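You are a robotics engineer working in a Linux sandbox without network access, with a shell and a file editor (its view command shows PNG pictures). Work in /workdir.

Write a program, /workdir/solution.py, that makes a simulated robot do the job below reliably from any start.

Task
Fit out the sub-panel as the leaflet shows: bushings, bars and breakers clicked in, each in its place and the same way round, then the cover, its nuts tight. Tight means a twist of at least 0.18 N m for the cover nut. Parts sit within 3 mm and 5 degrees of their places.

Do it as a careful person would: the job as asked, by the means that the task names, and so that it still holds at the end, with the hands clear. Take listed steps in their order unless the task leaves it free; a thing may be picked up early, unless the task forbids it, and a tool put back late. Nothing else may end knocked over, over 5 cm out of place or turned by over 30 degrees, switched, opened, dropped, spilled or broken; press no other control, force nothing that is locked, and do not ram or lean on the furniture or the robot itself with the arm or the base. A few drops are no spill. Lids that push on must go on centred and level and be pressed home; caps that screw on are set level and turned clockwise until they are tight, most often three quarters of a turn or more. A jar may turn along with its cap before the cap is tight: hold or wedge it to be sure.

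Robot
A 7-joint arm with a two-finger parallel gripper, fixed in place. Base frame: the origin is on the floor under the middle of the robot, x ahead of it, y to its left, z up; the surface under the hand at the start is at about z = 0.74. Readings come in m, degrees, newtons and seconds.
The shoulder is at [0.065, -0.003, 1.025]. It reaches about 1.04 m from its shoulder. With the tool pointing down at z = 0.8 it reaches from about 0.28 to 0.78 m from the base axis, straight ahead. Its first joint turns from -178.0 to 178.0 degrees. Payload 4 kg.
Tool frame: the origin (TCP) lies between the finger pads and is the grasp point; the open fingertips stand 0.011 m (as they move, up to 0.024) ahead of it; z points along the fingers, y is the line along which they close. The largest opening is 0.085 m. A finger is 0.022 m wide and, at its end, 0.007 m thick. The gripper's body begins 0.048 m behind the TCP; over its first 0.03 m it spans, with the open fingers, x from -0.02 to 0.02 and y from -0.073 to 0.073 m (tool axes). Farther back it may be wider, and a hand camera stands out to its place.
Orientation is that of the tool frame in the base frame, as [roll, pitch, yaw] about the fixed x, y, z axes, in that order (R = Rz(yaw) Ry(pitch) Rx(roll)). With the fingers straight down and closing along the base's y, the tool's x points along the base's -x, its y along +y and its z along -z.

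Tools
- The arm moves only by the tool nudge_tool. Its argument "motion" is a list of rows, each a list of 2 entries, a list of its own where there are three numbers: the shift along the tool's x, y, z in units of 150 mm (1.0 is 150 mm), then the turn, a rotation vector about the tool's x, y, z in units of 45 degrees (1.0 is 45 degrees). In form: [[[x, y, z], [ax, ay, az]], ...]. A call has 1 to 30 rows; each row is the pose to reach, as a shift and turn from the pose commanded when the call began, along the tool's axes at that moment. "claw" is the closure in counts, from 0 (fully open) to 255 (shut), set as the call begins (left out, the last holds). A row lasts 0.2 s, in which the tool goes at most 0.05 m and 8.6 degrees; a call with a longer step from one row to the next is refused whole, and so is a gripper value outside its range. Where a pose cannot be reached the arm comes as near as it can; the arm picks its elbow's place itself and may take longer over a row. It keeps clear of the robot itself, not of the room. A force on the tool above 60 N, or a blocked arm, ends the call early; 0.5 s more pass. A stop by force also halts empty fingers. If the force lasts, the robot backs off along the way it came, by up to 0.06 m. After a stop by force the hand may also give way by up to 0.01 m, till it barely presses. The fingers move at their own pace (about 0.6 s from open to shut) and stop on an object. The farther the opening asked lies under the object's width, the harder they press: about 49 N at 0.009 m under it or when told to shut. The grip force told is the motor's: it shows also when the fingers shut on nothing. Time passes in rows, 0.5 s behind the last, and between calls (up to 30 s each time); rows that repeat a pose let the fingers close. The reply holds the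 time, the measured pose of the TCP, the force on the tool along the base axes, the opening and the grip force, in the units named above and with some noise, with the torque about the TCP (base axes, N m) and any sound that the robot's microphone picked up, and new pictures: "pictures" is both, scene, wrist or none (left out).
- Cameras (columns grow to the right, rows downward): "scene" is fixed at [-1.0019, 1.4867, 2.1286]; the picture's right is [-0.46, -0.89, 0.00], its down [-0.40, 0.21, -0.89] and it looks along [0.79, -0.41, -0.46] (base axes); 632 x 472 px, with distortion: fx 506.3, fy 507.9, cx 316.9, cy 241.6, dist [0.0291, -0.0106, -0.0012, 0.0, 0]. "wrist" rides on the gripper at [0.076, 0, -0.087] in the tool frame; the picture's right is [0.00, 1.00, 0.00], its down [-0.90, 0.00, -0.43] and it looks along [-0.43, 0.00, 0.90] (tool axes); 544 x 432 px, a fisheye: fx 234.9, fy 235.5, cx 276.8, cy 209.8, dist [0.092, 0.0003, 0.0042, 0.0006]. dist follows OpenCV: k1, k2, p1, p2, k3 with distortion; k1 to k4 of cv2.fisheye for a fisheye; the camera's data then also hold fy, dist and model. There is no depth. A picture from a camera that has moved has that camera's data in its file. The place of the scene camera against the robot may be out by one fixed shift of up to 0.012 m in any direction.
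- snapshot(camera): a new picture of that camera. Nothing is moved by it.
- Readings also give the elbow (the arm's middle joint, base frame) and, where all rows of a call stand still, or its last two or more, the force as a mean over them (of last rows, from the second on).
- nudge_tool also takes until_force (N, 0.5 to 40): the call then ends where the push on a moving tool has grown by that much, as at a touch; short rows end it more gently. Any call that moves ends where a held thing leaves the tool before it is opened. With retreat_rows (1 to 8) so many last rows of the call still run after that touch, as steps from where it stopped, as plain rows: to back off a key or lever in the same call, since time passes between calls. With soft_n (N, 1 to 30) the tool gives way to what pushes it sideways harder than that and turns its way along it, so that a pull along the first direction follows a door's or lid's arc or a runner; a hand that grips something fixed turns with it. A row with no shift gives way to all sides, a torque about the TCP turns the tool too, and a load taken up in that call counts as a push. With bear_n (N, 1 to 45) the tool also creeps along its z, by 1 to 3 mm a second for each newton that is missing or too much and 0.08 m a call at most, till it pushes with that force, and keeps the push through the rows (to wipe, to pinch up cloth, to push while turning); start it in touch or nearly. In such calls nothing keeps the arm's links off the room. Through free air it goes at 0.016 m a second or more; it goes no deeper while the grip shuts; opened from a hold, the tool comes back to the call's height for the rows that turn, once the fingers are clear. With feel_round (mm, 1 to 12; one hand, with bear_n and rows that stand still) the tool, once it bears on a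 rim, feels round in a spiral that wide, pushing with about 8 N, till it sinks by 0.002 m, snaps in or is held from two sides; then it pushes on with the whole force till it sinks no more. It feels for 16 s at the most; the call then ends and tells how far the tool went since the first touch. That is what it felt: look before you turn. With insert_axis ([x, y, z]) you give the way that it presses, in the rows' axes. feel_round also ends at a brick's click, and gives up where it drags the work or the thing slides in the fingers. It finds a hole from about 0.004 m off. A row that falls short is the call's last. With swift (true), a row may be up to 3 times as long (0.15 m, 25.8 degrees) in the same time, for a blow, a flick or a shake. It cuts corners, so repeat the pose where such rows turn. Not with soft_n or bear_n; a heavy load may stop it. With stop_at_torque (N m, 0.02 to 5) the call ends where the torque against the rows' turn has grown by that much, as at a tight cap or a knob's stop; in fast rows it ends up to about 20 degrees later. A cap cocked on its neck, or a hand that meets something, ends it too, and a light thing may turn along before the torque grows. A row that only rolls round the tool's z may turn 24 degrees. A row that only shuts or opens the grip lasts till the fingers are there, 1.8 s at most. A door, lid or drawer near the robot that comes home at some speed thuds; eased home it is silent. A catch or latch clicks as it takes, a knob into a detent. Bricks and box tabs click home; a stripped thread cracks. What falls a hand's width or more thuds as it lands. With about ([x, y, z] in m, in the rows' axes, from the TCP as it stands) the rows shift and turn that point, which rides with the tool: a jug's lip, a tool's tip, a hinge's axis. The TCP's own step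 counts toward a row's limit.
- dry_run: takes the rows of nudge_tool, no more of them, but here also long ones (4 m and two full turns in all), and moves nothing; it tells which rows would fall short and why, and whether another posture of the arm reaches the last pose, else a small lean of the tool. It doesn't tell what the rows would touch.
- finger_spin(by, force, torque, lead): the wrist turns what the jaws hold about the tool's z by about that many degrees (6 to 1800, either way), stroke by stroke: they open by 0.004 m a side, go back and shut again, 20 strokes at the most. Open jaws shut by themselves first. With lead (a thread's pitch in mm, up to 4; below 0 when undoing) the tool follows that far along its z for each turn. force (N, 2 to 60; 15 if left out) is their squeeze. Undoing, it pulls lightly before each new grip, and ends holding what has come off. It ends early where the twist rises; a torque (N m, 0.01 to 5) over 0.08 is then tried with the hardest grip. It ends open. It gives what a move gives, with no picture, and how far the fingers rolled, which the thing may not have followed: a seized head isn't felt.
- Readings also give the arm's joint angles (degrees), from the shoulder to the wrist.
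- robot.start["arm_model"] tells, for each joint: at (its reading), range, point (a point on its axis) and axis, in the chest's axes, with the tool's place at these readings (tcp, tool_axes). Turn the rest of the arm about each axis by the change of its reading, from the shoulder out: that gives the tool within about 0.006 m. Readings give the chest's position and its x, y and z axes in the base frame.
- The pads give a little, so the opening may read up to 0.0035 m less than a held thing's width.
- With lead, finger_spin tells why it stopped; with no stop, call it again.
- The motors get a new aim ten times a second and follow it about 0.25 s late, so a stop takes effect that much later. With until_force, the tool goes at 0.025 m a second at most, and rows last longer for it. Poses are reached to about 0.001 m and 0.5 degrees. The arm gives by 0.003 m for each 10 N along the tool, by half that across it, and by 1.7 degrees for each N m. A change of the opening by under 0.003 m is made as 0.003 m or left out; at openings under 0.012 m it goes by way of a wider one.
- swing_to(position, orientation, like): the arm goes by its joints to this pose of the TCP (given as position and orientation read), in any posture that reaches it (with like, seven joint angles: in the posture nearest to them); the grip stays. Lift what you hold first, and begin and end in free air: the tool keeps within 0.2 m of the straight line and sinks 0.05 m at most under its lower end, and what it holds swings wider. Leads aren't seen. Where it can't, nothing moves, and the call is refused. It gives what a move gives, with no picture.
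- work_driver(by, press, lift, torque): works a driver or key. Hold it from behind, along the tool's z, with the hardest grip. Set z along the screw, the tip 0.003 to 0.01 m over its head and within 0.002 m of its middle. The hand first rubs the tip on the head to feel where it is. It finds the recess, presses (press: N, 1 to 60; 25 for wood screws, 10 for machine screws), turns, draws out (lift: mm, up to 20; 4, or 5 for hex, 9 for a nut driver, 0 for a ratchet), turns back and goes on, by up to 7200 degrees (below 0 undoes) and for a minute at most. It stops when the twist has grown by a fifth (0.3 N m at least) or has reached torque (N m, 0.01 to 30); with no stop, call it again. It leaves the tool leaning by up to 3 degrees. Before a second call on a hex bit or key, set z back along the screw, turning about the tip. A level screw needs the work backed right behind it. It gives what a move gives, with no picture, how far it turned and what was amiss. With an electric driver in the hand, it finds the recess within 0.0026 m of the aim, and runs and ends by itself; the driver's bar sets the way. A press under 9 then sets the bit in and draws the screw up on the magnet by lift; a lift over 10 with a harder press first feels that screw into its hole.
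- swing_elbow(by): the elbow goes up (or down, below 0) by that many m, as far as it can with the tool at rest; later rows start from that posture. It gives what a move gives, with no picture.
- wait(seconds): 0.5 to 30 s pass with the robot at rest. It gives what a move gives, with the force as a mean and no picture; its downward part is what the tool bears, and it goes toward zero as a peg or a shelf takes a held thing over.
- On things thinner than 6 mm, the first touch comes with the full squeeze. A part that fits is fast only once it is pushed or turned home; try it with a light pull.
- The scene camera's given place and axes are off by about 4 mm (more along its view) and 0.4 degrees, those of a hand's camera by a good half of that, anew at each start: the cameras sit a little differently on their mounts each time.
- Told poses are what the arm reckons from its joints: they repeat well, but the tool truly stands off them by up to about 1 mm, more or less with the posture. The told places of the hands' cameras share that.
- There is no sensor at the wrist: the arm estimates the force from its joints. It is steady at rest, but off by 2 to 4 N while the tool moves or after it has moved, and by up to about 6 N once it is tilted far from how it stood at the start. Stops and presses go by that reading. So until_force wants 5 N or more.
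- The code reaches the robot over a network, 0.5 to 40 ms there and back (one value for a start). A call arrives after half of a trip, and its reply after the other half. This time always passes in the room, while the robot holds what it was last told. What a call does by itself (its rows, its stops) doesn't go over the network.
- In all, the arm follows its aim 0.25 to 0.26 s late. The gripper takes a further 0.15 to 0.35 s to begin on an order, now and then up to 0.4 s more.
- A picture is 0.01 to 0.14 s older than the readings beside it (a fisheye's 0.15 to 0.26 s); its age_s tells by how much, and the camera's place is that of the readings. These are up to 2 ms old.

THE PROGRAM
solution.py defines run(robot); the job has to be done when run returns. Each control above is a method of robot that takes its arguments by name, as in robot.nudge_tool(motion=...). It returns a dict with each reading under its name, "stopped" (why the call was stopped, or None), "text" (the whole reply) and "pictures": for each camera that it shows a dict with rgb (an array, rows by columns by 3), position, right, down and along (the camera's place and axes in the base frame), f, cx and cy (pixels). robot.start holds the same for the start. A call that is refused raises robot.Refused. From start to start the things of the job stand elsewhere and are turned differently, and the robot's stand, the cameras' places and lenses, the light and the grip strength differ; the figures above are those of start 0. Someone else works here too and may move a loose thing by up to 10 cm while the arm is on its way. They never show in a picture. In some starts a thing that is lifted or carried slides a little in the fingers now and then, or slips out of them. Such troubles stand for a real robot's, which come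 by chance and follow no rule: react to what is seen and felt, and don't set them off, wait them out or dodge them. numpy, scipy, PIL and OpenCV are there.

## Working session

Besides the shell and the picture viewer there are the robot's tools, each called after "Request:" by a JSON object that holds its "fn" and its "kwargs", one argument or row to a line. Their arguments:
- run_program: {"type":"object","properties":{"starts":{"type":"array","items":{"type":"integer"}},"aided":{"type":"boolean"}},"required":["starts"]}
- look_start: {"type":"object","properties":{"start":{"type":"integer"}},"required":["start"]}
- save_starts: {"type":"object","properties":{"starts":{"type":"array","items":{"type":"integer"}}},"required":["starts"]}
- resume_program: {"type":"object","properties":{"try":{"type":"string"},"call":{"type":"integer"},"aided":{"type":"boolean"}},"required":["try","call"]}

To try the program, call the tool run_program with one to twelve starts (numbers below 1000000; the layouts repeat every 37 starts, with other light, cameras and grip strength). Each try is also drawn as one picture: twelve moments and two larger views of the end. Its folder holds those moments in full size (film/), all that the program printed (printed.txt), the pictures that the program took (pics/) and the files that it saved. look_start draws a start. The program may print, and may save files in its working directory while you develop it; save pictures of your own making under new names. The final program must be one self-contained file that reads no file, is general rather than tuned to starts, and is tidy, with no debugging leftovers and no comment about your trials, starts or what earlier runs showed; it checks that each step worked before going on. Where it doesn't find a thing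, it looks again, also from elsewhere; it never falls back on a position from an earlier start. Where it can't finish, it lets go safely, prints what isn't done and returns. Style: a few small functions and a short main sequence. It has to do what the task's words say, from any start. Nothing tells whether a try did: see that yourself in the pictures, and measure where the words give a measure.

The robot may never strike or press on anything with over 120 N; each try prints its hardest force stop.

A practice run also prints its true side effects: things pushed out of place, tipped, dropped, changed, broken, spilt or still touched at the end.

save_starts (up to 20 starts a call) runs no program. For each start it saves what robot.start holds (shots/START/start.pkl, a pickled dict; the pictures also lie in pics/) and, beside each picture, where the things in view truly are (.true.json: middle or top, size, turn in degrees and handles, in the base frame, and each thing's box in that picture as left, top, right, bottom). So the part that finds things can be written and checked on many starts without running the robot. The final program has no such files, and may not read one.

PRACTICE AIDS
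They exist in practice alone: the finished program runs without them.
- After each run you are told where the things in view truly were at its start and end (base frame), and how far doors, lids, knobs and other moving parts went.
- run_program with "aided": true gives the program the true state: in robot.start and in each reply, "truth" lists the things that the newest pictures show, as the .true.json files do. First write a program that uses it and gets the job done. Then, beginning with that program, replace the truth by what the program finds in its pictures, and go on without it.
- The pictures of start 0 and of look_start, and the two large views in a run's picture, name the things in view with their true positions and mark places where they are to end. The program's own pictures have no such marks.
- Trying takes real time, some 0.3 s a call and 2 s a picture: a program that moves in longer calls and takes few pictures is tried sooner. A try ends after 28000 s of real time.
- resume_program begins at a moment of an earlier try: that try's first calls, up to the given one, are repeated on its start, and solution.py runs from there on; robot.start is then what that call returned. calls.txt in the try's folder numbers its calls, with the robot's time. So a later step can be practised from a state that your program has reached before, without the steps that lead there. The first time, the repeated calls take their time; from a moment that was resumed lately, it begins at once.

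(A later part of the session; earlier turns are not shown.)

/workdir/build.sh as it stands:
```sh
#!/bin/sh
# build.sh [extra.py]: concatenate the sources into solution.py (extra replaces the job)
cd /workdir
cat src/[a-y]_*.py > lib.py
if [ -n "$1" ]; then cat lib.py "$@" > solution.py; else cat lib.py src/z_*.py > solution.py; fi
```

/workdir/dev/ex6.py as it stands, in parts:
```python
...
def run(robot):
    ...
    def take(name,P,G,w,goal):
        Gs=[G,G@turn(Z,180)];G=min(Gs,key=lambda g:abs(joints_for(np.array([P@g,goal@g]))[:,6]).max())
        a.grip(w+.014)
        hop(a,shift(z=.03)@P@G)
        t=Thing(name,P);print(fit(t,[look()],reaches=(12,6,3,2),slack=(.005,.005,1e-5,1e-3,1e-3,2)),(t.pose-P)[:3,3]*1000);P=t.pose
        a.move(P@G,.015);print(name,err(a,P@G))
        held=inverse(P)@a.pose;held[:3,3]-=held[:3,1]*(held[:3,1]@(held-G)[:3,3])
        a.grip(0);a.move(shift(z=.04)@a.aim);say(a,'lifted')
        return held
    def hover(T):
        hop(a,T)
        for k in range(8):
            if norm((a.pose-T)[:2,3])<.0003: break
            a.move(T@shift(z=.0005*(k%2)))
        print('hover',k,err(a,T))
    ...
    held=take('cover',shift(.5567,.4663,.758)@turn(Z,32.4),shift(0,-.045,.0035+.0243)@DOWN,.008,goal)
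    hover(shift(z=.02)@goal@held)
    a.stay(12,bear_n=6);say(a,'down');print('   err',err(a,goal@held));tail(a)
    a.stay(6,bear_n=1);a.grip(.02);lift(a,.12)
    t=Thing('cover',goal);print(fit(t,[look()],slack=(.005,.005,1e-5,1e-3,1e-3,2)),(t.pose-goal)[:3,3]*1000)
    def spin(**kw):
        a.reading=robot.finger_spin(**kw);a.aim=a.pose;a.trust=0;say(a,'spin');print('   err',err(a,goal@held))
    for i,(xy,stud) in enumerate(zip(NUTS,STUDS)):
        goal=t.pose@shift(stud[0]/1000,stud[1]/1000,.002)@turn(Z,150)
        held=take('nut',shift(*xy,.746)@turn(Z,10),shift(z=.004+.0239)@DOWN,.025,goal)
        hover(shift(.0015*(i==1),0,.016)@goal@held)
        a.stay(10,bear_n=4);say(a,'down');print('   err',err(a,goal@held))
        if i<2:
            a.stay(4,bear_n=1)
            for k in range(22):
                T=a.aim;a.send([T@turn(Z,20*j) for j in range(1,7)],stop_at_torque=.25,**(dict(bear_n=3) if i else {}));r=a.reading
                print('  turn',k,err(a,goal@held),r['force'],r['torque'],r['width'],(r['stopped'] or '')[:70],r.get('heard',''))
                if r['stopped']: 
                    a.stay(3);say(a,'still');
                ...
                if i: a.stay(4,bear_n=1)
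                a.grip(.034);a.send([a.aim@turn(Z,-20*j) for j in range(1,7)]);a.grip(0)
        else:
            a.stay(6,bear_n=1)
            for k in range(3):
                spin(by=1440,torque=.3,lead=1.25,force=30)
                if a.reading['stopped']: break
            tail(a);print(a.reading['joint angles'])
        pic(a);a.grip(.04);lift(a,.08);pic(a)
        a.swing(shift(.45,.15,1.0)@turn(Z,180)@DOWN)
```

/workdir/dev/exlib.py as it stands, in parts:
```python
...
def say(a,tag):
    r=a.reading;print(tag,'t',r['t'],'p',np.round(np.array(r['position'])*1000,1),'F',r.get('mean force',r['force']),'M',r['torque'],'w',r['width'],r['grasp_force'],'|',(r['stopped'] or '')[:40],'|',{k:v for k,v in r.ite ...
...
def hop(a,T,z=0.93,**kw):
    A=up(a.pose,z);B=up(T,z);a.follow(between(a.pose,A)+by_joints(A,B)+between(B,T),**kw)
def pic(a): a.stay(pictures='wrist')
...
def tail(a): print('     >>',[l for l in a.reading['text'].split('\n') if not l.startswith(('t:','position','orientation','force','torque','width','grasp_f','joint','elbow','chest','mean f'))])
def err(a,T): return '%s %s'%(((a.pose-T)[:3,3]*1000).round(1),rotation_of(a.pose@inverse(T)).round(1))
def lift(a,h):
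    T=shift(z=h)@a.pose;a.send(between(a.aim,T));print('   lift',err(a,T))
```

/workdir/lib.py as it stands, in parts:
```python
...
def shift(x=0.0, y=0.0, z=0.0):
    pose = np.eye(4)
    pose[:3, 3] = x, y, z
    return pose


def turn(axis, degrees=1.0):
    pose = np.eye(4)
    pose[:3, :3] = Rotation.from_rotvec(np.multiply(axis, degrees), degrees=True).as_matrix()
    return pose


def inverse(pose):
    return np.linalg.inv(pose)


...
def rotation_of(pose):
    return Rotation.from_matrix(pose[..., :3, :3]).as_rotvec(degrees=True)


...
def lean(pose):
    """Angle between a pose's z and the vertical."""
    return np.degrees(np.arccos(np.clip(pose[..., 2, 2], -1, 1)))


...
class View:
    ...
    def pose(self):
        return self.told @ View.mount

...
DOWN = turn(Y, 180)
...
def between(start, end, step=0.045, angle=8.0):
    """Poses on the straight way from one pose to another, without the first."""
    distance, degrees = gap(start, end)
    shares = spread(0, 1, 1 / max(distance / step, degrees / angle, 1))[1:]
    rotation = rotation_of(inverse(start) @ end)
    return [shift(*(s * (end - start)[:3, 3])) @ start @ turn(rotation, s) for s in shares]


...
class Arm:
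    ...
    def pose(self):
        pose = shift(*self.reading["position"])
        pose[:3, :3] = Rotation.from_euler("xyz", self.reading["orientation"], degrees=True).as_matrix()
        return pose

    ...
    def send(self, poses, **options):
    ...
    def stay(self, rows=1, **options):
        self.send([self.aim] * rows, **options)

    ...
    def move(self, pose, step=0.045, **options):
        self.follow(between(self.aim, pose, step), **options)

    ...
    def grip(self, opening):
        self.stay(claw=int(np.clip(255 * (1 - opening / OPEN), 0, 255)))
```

```bash
cd /workdir
python - <<'EOF'
s=open('dev/ex6.py').read()
a=s.index("        hover(shift(.0015*");b=s.index("        pic(a);a.grip(.04)")
s=s[:a]+'''        if i==3: pass
        hop(a,shift((0,.0012,-.002,0)[i],0,.016)@goal@held)
        axis=held[:3,:3].T@-Z
        a.stay(10,bear_n=7,insert_axis=axis.tolist());say(a,'down');print('   err',err(a,goal@held))
        if (a.pose-goal@held)[2,3]>.0078:
            a.stay(4,bear_n=10,feel_round=3,insert_axis=axis.tolist());say(a,'feel');print('   err',err(a,goal@held))
        centre=(a.pose@inverse(held));centre[:3,:3]=goal[:3,:3];centre[2,3]=goal[2,3]
        a.stay(5,bear_n=3,insert_axis=axis.tolist())
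        half=(112,112,0,40)[i]
        T=a.aim;c=shift(*centre[:3,3])
        a.send([c@turn(Z,-8*j)@inverse(c)@T for j in range(1,(half or 80)//8+1)],bear_n=5,insert_axis=axis.tolist());print('  first',err(a,goal@held))
        a.grip(.034);lift(a,.002)
        if i==2:
            a.move(centre@shift(z=.002)@held)
            for k in range(3):
                spin(by=1800,torque=.35,lead=1)
                if a.reading['stopped']: break
            tail(a);a.grip(0)
        for k in range(30 if i!=2 else 0):
            a.move(centre@shift(z=(k<3)*.002)@turn(Z,half)@held) if half<50 else a.send(between(a.aim,centre@shift(z=(k<3)*.002)@turn(Z,0)@held)+between(centre@shift(z=(k<3)*.002)@held,centre@shift(z=(k<3)*.002)@turn(Z,half)@held))
            a.grip(0)
            a.send([centre@shift(z=(k<3)*.002-j*8/360000)@turn(Z,half-8*j)@held for j in range(1,half//4+1)],stop_at_torque=.3);r=a.reading
            print('  turn',k,(a.pose-centre@held)[:3,3].round(4)*1000,r['force'],r['torque'][2],r['width'],(r['stopped'] or '')[:70],r.get('heard',''))
            if r['stopped']: break
            a.grip(.034)
        a.stay(3);say(a,'still');T=a.aim
        for j in (1,2,3,4,6,8,12,16,24,32)[:(10 if i==0 else 5)]:
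            a.move(c@turn(Z,-j)@inverse(c)@T,stop_at_torque=2);a.stay(3);r=a.reading;print('    more',j,r['torque'][2],rotation_of(a.pose@inverse(T))[2].round(1),r['width'],r.get('heard',''))
'''+s[b:]
s=s.replace("shift(z=.004+.0239)@DOWN,.025,goal)","shift(z=.004+.0239)@DOWN if i<3 else shift(z=.0065)@turn(Y,-25)@shift(z=.0239)@DOWN,.025,goal)")
s=s.replace("Gs=[G,G@turn(Z,180)];","Gs=[G,G@turn(Z,180)] if lean(G)>170 else [G];")
s=s.replace("@turn(Z,150)\n","@turn(Z,80)\n")
open('dev/ex6.py','w').write(s)
EOF
./build.sh dev/exlib.py dev/ex6.py
```

```text
(no output)
```

Request:
{"fn": "run_program", "kwargs": {
  "starts": [1]
}}

```text
start 1: the program crashed; ended at 669 s after 218 calls; force stops 1, the hardest at 82 N; side effects: sub nut0 is still touched; picture: runs/015_start1/film.png
truly, at the start (base frame, m): sub-panel can middle [0.608, 0.07, 0.781], turned -80.0 degrees; panel cover middle [0.557, 0.466, 0.769], turned 32.0 degrees; double breaker middle [0.508, -0.203, 0.787], turned -90.0 degrees; lighting breaker middle [0.617, -0.299, 0.787], turned -137.0 degrees; cover nut middle [0.395, 0.458, 0.753], turned -80.0 degrees; arc fault breaker middle [0.615, -0.121, 0.787], turned -90.0 degrees; outlet breaker middle [0.634, -0.395, 0.756], turned -90.0 degrees; lighting breaker middle [0.508, -0.127, 0.787], turned -90.0 degrees; cable bushing middle [0.412, -0.305, 0.764], turned -90.0 degrees; outlet breaker middle [0.615, -0.173, 0.787], turned -90.0 degrees; arc fault breaker middle [0.71, -0.232, 0.756], turned 0.0 degrees; ground bar middle [0.48, -0.303, 0.756], turned -90.0 degrees; neutral bar middle [0.436, -0.238, 0.752], turned 67.0 degrees; cable bushing middle [0.529, -0.394, 0.753], turned 129.0 degrees; cable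 bushing middle [0.388, -0.251, 0.759], turned -8.0 degrees; cover nut middle [0.413, 0.352, 0.753], turned -135.0 degrees
truly, at the end (base frame, m): sub-panel can middle [0.606, 0.07, 0.781], turned -80.0 degrees; panel cover middle [0.606, 0.07, 0.821], turned -81.0 degrees; double breaker middle [0.508, -0.203, 0.787], turned -90.0 degrees; lighting breaker middle [0.617, -0.299, 0.787], turned -137.0 degrees; cover nut middle [0.716, -0.021, 0.824], turned -81.0 degrees; arc fault breaker middle [0.615, -0.121, 0.787], turned -90.0 degrees; outlet breaker middle [0.634, -0.395, 0.756], turned -90.0 degrees; lighting breaker middle [0.508, -0.127, 0.787], turned -90.0 degrees; cable bushing middle [0.412, -0.305, 0.764], turned -90.0 degrees; outlet breaker middle [0.615, -0.173, 0.787], turned -90.0 degrees; arc fault breaker middle [0.71, -0.232, 0.756], turned 0.0 degrees; ground bar middle [0.48, -0.303, 0.756], turned -90.0 degrees; neutral bar middle [0.436, -0.238, 0.752], turned 67.0 degrees; cable bushing middle [0.529, -0.394, 0.753], turned 129.0 degrees; cable bushing middle [0.388, -0.251, 0.759], turned -8.0 degrees; cover nut middle [0.496, 0.161, 0.821], turned 149.0 degrees
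the torqu | {'fingers rolled': 244.0, 'strokes': 4}
   err [-1.4  0.7  1.7] [ -0.5  -0.4 -59.8]
     >> ['fingers rolled: 244.0', 'strokes: 4', 'stopped: the twist at the wrist rose to the torque asked for']
still t 582.4 p [534.  -52.1 840.6] F [-0.7, -0.4, 0.91] M [-0.09, 0.13, -0.07] w 0.0254 40.9 |  | {}
    more 1 0.21 -0.9 0.0254 
    more 2 0.15 -2.2 0.0254 
    more 3 0.0 -3.5 0.0254 
    more 4 0.27 -4.4 0.0254 
    more 6 0.21 -6.4 0.0254 
   lift [0.4 0.2 0.5] [ 0.  -0.1 -0.5]
0.3152081703263731 [-3.03061652e+00  4.15605252e-01 -6.79297013e-05]
nut [ 0.2 -0.4  0. ] [-0.3 -0.3 -0.2]
lifted t 609.2 p [383.1 456.2 814.5] F [2.3, 0.4, -0.3] M [-0.09, 0.24, -0.11] w 0.0261 40.9 |  | {}
down t 623.4 p [708.9 -20.8 851.7] F [0.45, 1.0, 5.82] M [-0.21, 0.26, 0.08] w 0.0261 40.7 |  | {}
   err [ 0.9  0.4 11.5] [ 0.1 -0.4 -0. ]
feel t 628.2 p [705.6 -19.5 846.6] F [0.87, 0.44, 8.32] M [-0.14, 0.49, 0.0] w 0.0261 41.3 | stopped in row 4: it sank and bears agai | {'the tool went since the first touch': [-0.0034, 0.0015, -0.0053]}
   err [-2.4  1.7  6.4] [-0.3 -0.5 -0.4]
  first [-2.4 10.5 -1.3] [ -0.1  -0.8 -33.8]
   lift [ 1.4  0.4 -1.1] [-1.   0.4  0.5]
  turn 0 [2.3 7.  2.6] [1.5, 1.3, 1.1] -0.15 0.0254  
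  turn 1 [2.5 6.6 2.1] [5.6, 1.2, 0.6] -0.13 0.0261  
  turn 2 [2.6 6.1 2.5] [2.4, 2.1, 2.5] -0.11 0.0257  
  turn 3 [ 2.5  6.  -0.5] [2.0, 0.8, 0.5] 0.05 0.0254 stopped in row 10: the torque grew by the amount asked; the commanded  
still t 664.7 p [708.3 -13.7 839.7] F [1.78, 0.42, 0.39] M [0.01, 0.11, 0.04] w 0.0254 40.7 |  | {'stops so far': '1, the hardest at 82 N'}
    more 1 0.04 0.1 0.0254 
    more 2 0.04 0.1 0.0254 
Traceback (most recent call last):
  File "solution.py", line 649, in run
    a.move(c@turn(Z,-j)@inverse(c)@T,stop_at_torque=2);a.stay(3);r=a.reading;print('    more',j,r['torque'][2],rotation_of(a.pose@inverse(T))[2].round(1),r['width'],r.get('heard',''))
    ~~~~~~^^^^^^^^^^^^^^^^^^^^^^^^^^^^^^^^^^^^^^^^^^^^
  File "solution.py", line 564, in move
    self.follow(between(self.aim, pose, step), **options)
    ~~~~~~~~~~~^^^^^^^^^^^^^^^^^^^^^^^^^^^^^^^^^^^^^^^^^^
  File "solution.py", line 561, in follow
    raise Trouble(f"the arm fell short ({self.reading['stopped']})")
<run_path>.Trouble: the arm fell short (None)
```

```bash
cd /workdir; cat runs/015_start1/printed.txt | tail -n +9 | head -c 6000
```

```text
0.6233529975751833 [ 0.08870891 -0.23253175  0.00035781]
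0.44355875648898435 [ 4.21479938e-01 -6.51858995e-01 -3.60112810e-05]
nut [-0.7 -0.2  0.7] [-0.1  0.3  0.1]
lifted t 42.0 p [413.5 350.7 814.9] F [-0.9, 0.0, 0.1] M [-0.06, -0.19, -0.23] w 0.0261 40.4 |  | {}
down t 47.1 p [497.1 160.1 846.5] F [0.46, -0.24, 4.31] M [-0.13, 0.07, -0.1] w 0.0257 41.1 |  | {}
   err [-0.2  0.   5.9] [-0.3  0.   0.2]
  first [-0.3 -0.5  5.6] [   0.2    0.7 -112.2]
   lift [ 0.4  0.9 -1. ] [-0.   0.   0.1]
  turn 0 [0.5 1.6 1.9] [-1.7, 1.4, 1.0] -0.05 0.0257  
  turn 1 [0.6 1.5 2. ] [-0.2, 1.2, 1.1] -0.17 0.0257  
  turn 2 [1.  2.6 2. ] [-4.1, 1.8, 2.1] -0.09 0.0257  
  turn 3 [ 1.2  2.6 -0.6] [-2.7, 3.2, 1.0] -0.02 0.0254  
  turn 4 [ 0.8  2.2 -0.4] [-3.8, 1.5, 1.4] -0.12 0.0261  
  turn 5 [ 1.3  3.  -0.5] [-2.9, 3.4, -0.5] -0.08 0.0254  
  turn 6 [-0.2 -3.  -0.1] [-1.9, -0.2, -0.1] -0.18 0.0261 stopped in row 4: the torque grew by the amount asked; the commanded p 
still t 157.1 p [496.9 157.  840.5] F [-1.48, 0.23, -0.13] M [-0.11, -0.15, -0.19] w 0.0261 40.8 |  | {}
    more 1 -0.08 -1.0 0.0261 
    more 2 -0.11 -2.0 0.0261 
    more 3 -0.1 -2.9 0.0261 
    more 4 -0.13 -3.9 0.0261 
    more 6 -0.07 -6.1 0.0261 
    more 8 0.04 -8.2 0.0261 
    more 12 -0.11 -12.0 0.0261 
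    more 16 -0.14 -15.9 0.0261 
    more 24 -0.12 -23.8 0.0261 
    more 32 -0.1 -32.0 0.0261 
   lift [0.5 0.  0.2] [ 0.  -0.1 -0.1]
0.4426104098968861 [-6.71557494e-01 -1.54632856e-01 -2.25518728e-05]
nut [ 0.4 -0.4 -0.9] [-0.3 -0.1 -0.1]
lifted t 190.0 p [406.2 397.7 813.7] F [0.8, 0.1, 0.3] M [-0.01, 0.08, -0.05] w 0.0261 40.6 |  | {}
down t 195.9 p [683.7 192.1 850.3] F [-1.42, -0.52, 5.55] M [-0.01, 0.06, 0.02] w 0.0261 41.1 |  | {}
   err [ 2.1  0.4 11.3] [ 0.1 -0.2  0.2]
feel t 201.2 p [680.6 193.3 845.3] F [-0.29, -0.78, 7.85] M [-0.01, -0.08, -0.01] w 0.0261 40.8 | stopped in row 4: it sank and bears agai | {'the tool went since the first touch': [-0.0031, 0.0012, -0.0052]}
   err [-1.   1.6  6.3] [-0.2 -0.3  0.1]
  first [-1.8  0.9  5.9] [  -0.5   -0.2 -111.9]
   lift [ 0.3  0.7 -1.7] [-0. -0.  0.]
  turn 0 [-0.3 -0.   0.9] [0.1, -0.5, 1.0] -0.09 0.025  
  turn 1 [-0.5  0.3  1.4] [0.0, -0.5, 0.7] -0.06 0.0261  
  turn 2 [-0.4 -0.1  2. ] [0.4, 0.4, 0.2] -0.06 0.0254  
  turn 3 [-0.7 -0.7 -0.6] [-1.1, -2.2, 1.4] 0.02 0.0261  
  turn 4 [-0.5 -0.2  0.1] [0.9, 0.4, 3.4] -0.01 0.0254  
  turn 5 [-0.6 -0.3 -0.3] [-0.1, 0.2, 1.3] 0.0 0.0257  
  turn 6 [-0.4 -0.1 -0.3] [0.2, 0.3, 1.2] 0.03 0.0257  
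  turn 7 [-0.4 -0.3 -0.5] [0.0, 0.4, 0.6] -0.16 0.0261  
  turn 8 [-0.3 -0.4  0.2] [-0.4, 0.0, 3.0] 0.03 0.0257  
  turn 9 [-0.1  0.8  0.2] [0.2, 0.2, 0.7] -0.21 0.0254 stopped in row 8: the torque grew by the amount asked; the commanded p 
still t 360.6 p [680.6 194.  839.2] F [0.04, -0.28, 1.1] M [0.12, 0.24, 0.07] w 0.0254 40.9 |  | {}
    more 1 0.07 -0.3 0.0254 
    more 2 0.0 -2.1 0.0254 
    more 3 0.28 -3.3 0.0254 
    more 4 0.02 -4.3 0.0254 
    more 6 0.21 -6.2 0.0254 
   lift [-0.8  0.3  0.6] [-0.2  0.1 -0.6]
0.45725544523095496 [-1.25966450e+00 -1.96160364e+00 -4.80793839e-05]
nut [ 0.9 -0.6 -1. ] [-0.2 -0.1 -0.2]
lifted t 383.1 p [427.1 279.4 813.5] F [0.6, 0.0, -0.1] M [0.05, 0.05, -0.11] w 0.0261 41.0 |  | {}
down t 388.9 p [534.3 -52.4 848.7] F [0.76, 0.83, 4.16] M [-0.05, 0.0, 0.12] w 0.0261 41.5 |  | {}
   err [-1.1  0.4  9.8] [-0.1 -0.2 -0.1]
feel t 396.4 p [534.9 -52.1 844.8] F [0.09, 0.04, 9.94] M [-0.05, 0.11, 0.03] w 0.0261 41.5 | stopped in row 4: it sank and bears agai | {'the tool went since the first touch': [0.0006, 0.0004, -0.0036]}
   err [-0.5  0.7  5.9] [0.  0.9 0. ]
  first [-1.  -0.4  5.9] [  0.6   0.7 -80.2]
   lift [ 0.1  0.  -1.9] [ 0. -0. -0.]
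spin t 469.2 p [534.5 -52.1 840.7] F [0.3, 0.56, 1.53] M [-0.11, -0.08, -0.15] w 0.0378 0.1 |  | {'fingers rolled': 930.0, 'strokes': 6}
   err [-0.9  0.7  1.8] [ -0.6   0.7 149.6]
spin t 541.8 p [534.4 -51.8 839.7] F [-0.73, -0.34, 2.38] M [0.04, -0.1, -0.04] w 0.0382 0.0 |  | {'fingers rolled': 900.0, 'strokes': 6}
   err [-1.   1.   0.8] [1.000e-01 1.200e+00 1.499e+02]
spin t 580.1 p [534.  -52.1 840.6] F [-0.56, -0.29, 0.33] M [0.04, -0.15, -0.07] w 0.0382 0.0 | the twist at the wrist rose to the torqu | {'fingers rolled': 244.0, 'strokes': 4}
   err [-1.4  0.7  1.7] [ -0.5  -0.4 -59.8]
     >> ['fingers rolled: 244.0', 'strokes: 4', 'stopped: the twist at the wrist rose to the torque asked for']
still t 582.4 p [534.  -52.1 840.6] F [-0.7, -0.4, 0.91] M [-0.09, 0.13, -0.07] w 0.0254 40.9 |  | {}
    more 1 0.21 -0.9 0.0254 
    more 2 0.15 -2.2 0.0254 
    more 3 0.0 -3.5 0.0254 
    more 4 0.27 -4.4 0.0254 
    more 6 0.21 -6.4 0.0254 
   lift [0.4 0.2 0.5] [ 0.  -0.1 -0.5]
0.3152081703263731 [-3.03061652e+00  4.15605252e-01 -6.79297013e-05]
nut [ 0.2 -0.4  0. ] [-0.3 -0.3 -0.2]
lifted t 609.2 p [383.1 456.2 814.5] F [2.3, 0.4, -0.3] M [-0.09, 0.24, -0.11] w 0.0261 40.9 |  | {}
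down t 623.4 p [708.9 -20.8 851.7] F [0.45, 1.0, 5.82] M [-0.21, 0.26, 0.08] w 0.0261 40.7 |  | {}
   err [ 0.9  0.4 11.5] [ 0.1 -0.4 -0. ]
feel t 628.2 p [705.6 -19.5 846.6] F [0.87, 0.44, 8.32] M [-0.14, 0.49, 0.0] w 0.0261 41.3 | stopped in row 4: it sank and bears agai | {'the tool went since the first touch': [-0.0034, 0.0015, -0.0053]}
   err [-2.4  1.7  6.4] [-0.3 -0.5 -0.4]
  first [-2.4 10.5 -1.3] [ -0.1  -0.8 -33.8]
   lift [ 1.4  0.4 -1.1] [-1.   0.4  0.5]
  turn 0 [2.3 7.  2.6] [1.5, 1.3, 1.1] -0.15 0.0254  
  turn 1 [2.5 6.6 2.1] [5.6, 1.2, 0.6] -0.13 0.0261  
  turn 2 [2.6 6.1 2.5] [2.4, 2.1, 2.5] -0.11 0.0257  
  turn 3 [ 2.5  6.  -0.5] [2.0, 0.8, 0.5] 0.05 0.0254 stopped in row 10: the torque grew by the amount asked; the commanded  
still t 664.7 p [708.3 -13.7 839.7] F [1.78, 0.42, 0.39] M [0.01, 0.11, 0.04] w 0.0254 40.7 |  | {'stops so far': '1, the hardest at 82 N'}
    more 1 0.04 0.1 0.0254 
    more 2 0.04 0.1 0.0254 
Traceback (most recent call last):
```

```bash
cd /workdir && for r in 009_start14 010_start1 011_start1 012_start1 013_start1 014_start1 015_start1; do ls -ld --time-style=full-iso runs/$r/* 2>/dev/null | awk '{print substr($7,1,8)}' | sort | sed -n '1p;$p' | tr '\n' ' '; tail -1 runs/$r/calls.txt; done; ls -l --time-style=full-iso runs/015_start1/pics/*.png | awk '{print substr($7,1,8),$9}' | sed 's/runs.*pics.//' | tr '\n' ' '; sed -n '183,212p' runs/015_start1/calls.txt | tr '\n' ';'
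```

```text
00:00:00 23:46:27 17 34.4 s nudge_tool
00:00:00 23:49:48 79 114.1 s nudge_tool
00:00:00 23:56:51 82 234.7 s nudge_tool
00:00:00 23:57:55 46 231.4 s nudge_tool
00:00:00 00:17:56 223 563.7 s swing_to
00:00:00 00:39:10 218 669.2 s nudge_tool
00:00:00 000_scene.png 00:00:00 000_wrist.png 00:00:00 007_wrist.png 00:00:00 019_wrist.png 00:00:00 023_wrist.png 00:00:00 098_wrist.png 00:00:00 101_wrist.png 00:00:00 106_wrist.png 00:00:00 178_wrist.png 00:00:00 181_wrist.png 00:00:00 185_wrist.png 00:00:00 216_wrist.png 00:00:00 219_wrist.png 00:00:00 224_wrist.png 183 598.4 s nudge_tool;184 604.7 s nudge_tool;185 605.5 s nudge_tool;186 606.2 s nudge_tool;187 607.3 s nudge_tool;188 608.5 s nudge_tool;189 609.2 s nudge_tool;190 615.5 s nudge_tool;191 620.9 s nudge_tool;192 623.4 s nudge_tool;193 628.2 s nudge_tool;194 629.7 s nudge_tool;195 631.4 s nudge_tool;196 633.0 s nudge_tool;197 633.7 s nudge_tool;198 636.3 s nudge_tool;199 637.4 s nudge_tool;200 640.2 s nudge_tool;201 641.4 s nudge_tool;202 643.9 s nudge_tool;203 645.0 s nudge_tool;204 647.7 s nudge_tool;205 649.3 s nudge_tool;206 651.8 s nudge_tool;207 653.1 s nudge_tool;208 655.7 s nudge_tool;209 656.8 s nudge_tool;210 659.4 s nudge_tool;211 660.5 s nudge_tool;212 663.6 s nudge_tool;tail: cannot open 'runs/009_start14/calls.txt' for reading: No such file or directory
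```

View /workdir/runs/015_start1/film.png

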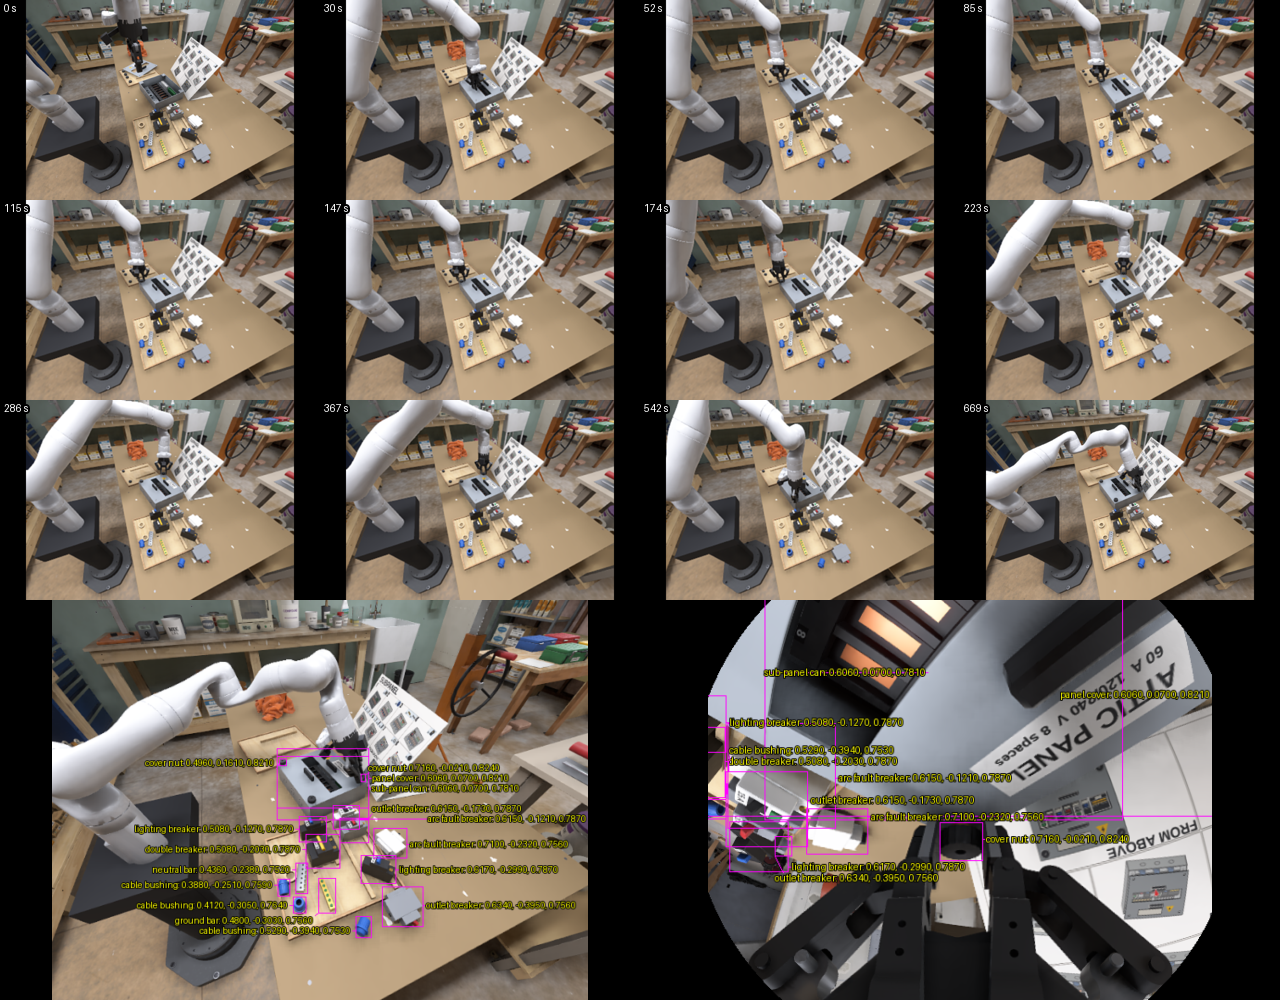

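```bash
cd /workdir && ls -la . src dev tmp | head -100 && cat build.sh
```

```text
.:
total 112
drwxr-xr-x 11 agent agent  4096 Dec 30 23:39 .
drwxr-xr-x 22 root  root   4096 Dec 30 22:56 ..
drwx------  3 agent agent  4096 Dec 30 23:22 .config
-rwxr-xr-x  1 agent agent   236 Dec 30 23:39 build.sh
drwxr-xr-x  2 agent agent  4096 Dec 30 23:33 data
drwxr-xr-x  2 agent agent  4096 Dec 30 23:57 dev
-rw-r--r--  1 agent agent 27272 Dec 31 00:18 lib.py
drwxr-xr-x  2 agent agent  4096 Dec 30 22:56 pics
drwxr-xr-x 37 agent agent  4096 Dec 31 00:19 runs
drwxr-xr-x 27 agent agent  4096 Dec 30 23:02 shots
-rw-r--r--  1 agent agent 32489 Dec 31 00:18 solution.py
drwxr-xr-x  2 agent agent  4096 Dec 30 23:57 src
drwxr-xr-x  3 agent agent  4096 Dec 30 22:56 start0
drwxr-xr-x  2 agent agent  4096 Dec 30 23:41 tmp

dev:
total 136
drwxr-xr-x  2 agent agent 4096 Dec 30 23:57 .
drwxr-xr-x 11 agent agent 4096 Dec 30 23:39 ..
-rw-r--r--  1 agent agent 2232 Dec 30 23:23 ba.py
-rw-r--r--  1 agent agent 5326 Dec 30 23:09 base.py
-rw-r--r--  1 agent agent 2332 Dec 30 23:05 cam.py
-rw-r--r--  1 agent agent 3131 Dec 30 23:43 dims.py
-rw-r--r--  1 agent agent  645 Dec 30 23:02 ex1.py
-rw-r--r--  1 agent agent  844 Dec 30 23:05 ex2.py
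-rw-r--r--  1 agent agent 1041 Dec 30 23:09 ex3.py
-rw-r--r--  1 agent agent 2825 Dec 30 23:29 ex4.py
-rw-r--r--  1 agent agent 2293 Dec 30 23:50 ex5.py
-rw-r--r--  1 agent agent 3955 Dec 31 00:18 ex6.py
-rw-r--r--  1 agent agent 1262 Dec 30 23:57 exlib.py
-rw-r--r--  1 agent agent  504 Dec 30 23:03 mont.py
-rw-r--r--  1 agent agent 1372 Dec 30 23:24 sweep.py
-rw-r--r--  1 agent agent  604 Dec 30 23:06 t1.py
-rw-r--r--  1 agent agent  817 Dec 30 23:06 t2.py
-rw-r--r--  1 agent agent  522 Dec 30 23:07 t3.py
-rw-r--r--  1 agent agent 1103 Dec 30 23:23 t4.py
-rw-r--r--  1 agent agent  488 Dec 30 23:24 t5.py
-rw-r--r--  1 agent agent 1730 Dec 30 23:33 t6.py
-rw-r--r--  1 agent agent 1058 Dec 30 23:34 t7.py
-rw-r--r--  1 agent agent  561 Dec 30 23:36 t8.py
-rw-r--r--  1 agent agent  434 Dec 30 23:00 truth.py
-rw-r--r--  1 agent agent  533 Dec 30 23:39 u1.py
-rw-r--r--  1 agent agent  591 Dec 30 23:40 u2.py
-rw-r--r--  1 agent agent  589 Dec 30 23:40 u3.py
-rw-r--r--  1 agent agent  579 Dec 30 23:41 u4.py
-rw-r--r--  1 agent agent  713 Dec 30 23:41 u5.py
-rw-r--r--  1 agent agent  623 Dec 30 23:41 u6.py
-rw-r--r--  1 agent agent  583 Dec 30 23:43 u7.py
-rw-r--r--  1 agent agent  861 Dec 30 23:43 u8.py
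-rw-r--r--  1 agent agent 3920 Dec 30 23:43 vt.py

src:
total 44
drwxr-xr-x  2 agent agent  4096 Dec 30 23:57 .
drwxr-xr-x 11 agent agent  4096 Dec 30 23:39 ..
-rw-r--r--  1 agent agent  2082 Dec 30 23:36 a_geom.py
-rw-r--r--  1 agent agent 10430 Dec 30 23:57 b_shapes.py
-rw-r--r--  1 agent agent  9001 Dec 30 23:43 c_vision.py
-rw-r--r--  1 agent agent  5759 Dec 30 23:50 e_arm.py

tmp:
total 203072
drwxr-xr-x  2 agent agent      4096 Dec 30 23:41 .
drwxr-xr-x 11 agent agent      4096 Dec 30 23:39 ..
-rw-r--r--  1 agent agent   2976396 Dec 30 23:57 a.png
-rw-r--r--  1 agent agent    290145 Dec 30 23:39 b.png
-rw-r--r--  1 agent agent       256 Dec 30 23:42 can6.npy
-rw-r--r--  1 agent agent   2986891 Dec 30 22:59 m_s0.png
-rw-r--r--  1 agent agent   2917358 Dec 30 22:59 m_s1.png
-rw-r--r--  1 agent agent   2329680 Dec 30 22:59 m_w0.png
-rw-r--r--  1 agent agent   2170860 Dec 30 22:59 m_w1.png
-rw-r--r--  1 agent agent       256 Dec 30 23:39 mount6.npy
-rw-r--r--  1 agent agent       256 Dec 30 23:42 mount6b.npy
-rw-r--r--  1 agent agent 159667700 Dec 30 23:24 sw.npz
-rw-r--r--  1 agent agent      2940 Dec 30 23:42 things6.pkl
-rw-r--r--  1 agent agent  34565525 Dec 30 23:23 v6.pkl
#!/bin/sh
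# build.sh [extra.py]: concatenate the sources into solution.py (extra replaces the job)
cd /workdir
cat src/[a-y]_*.py > lib.py
if [ -n "$1" ]; then cat lib.py "$@" > solution.py; else cat lib.py src/z_*.py > solution.py; fi
```

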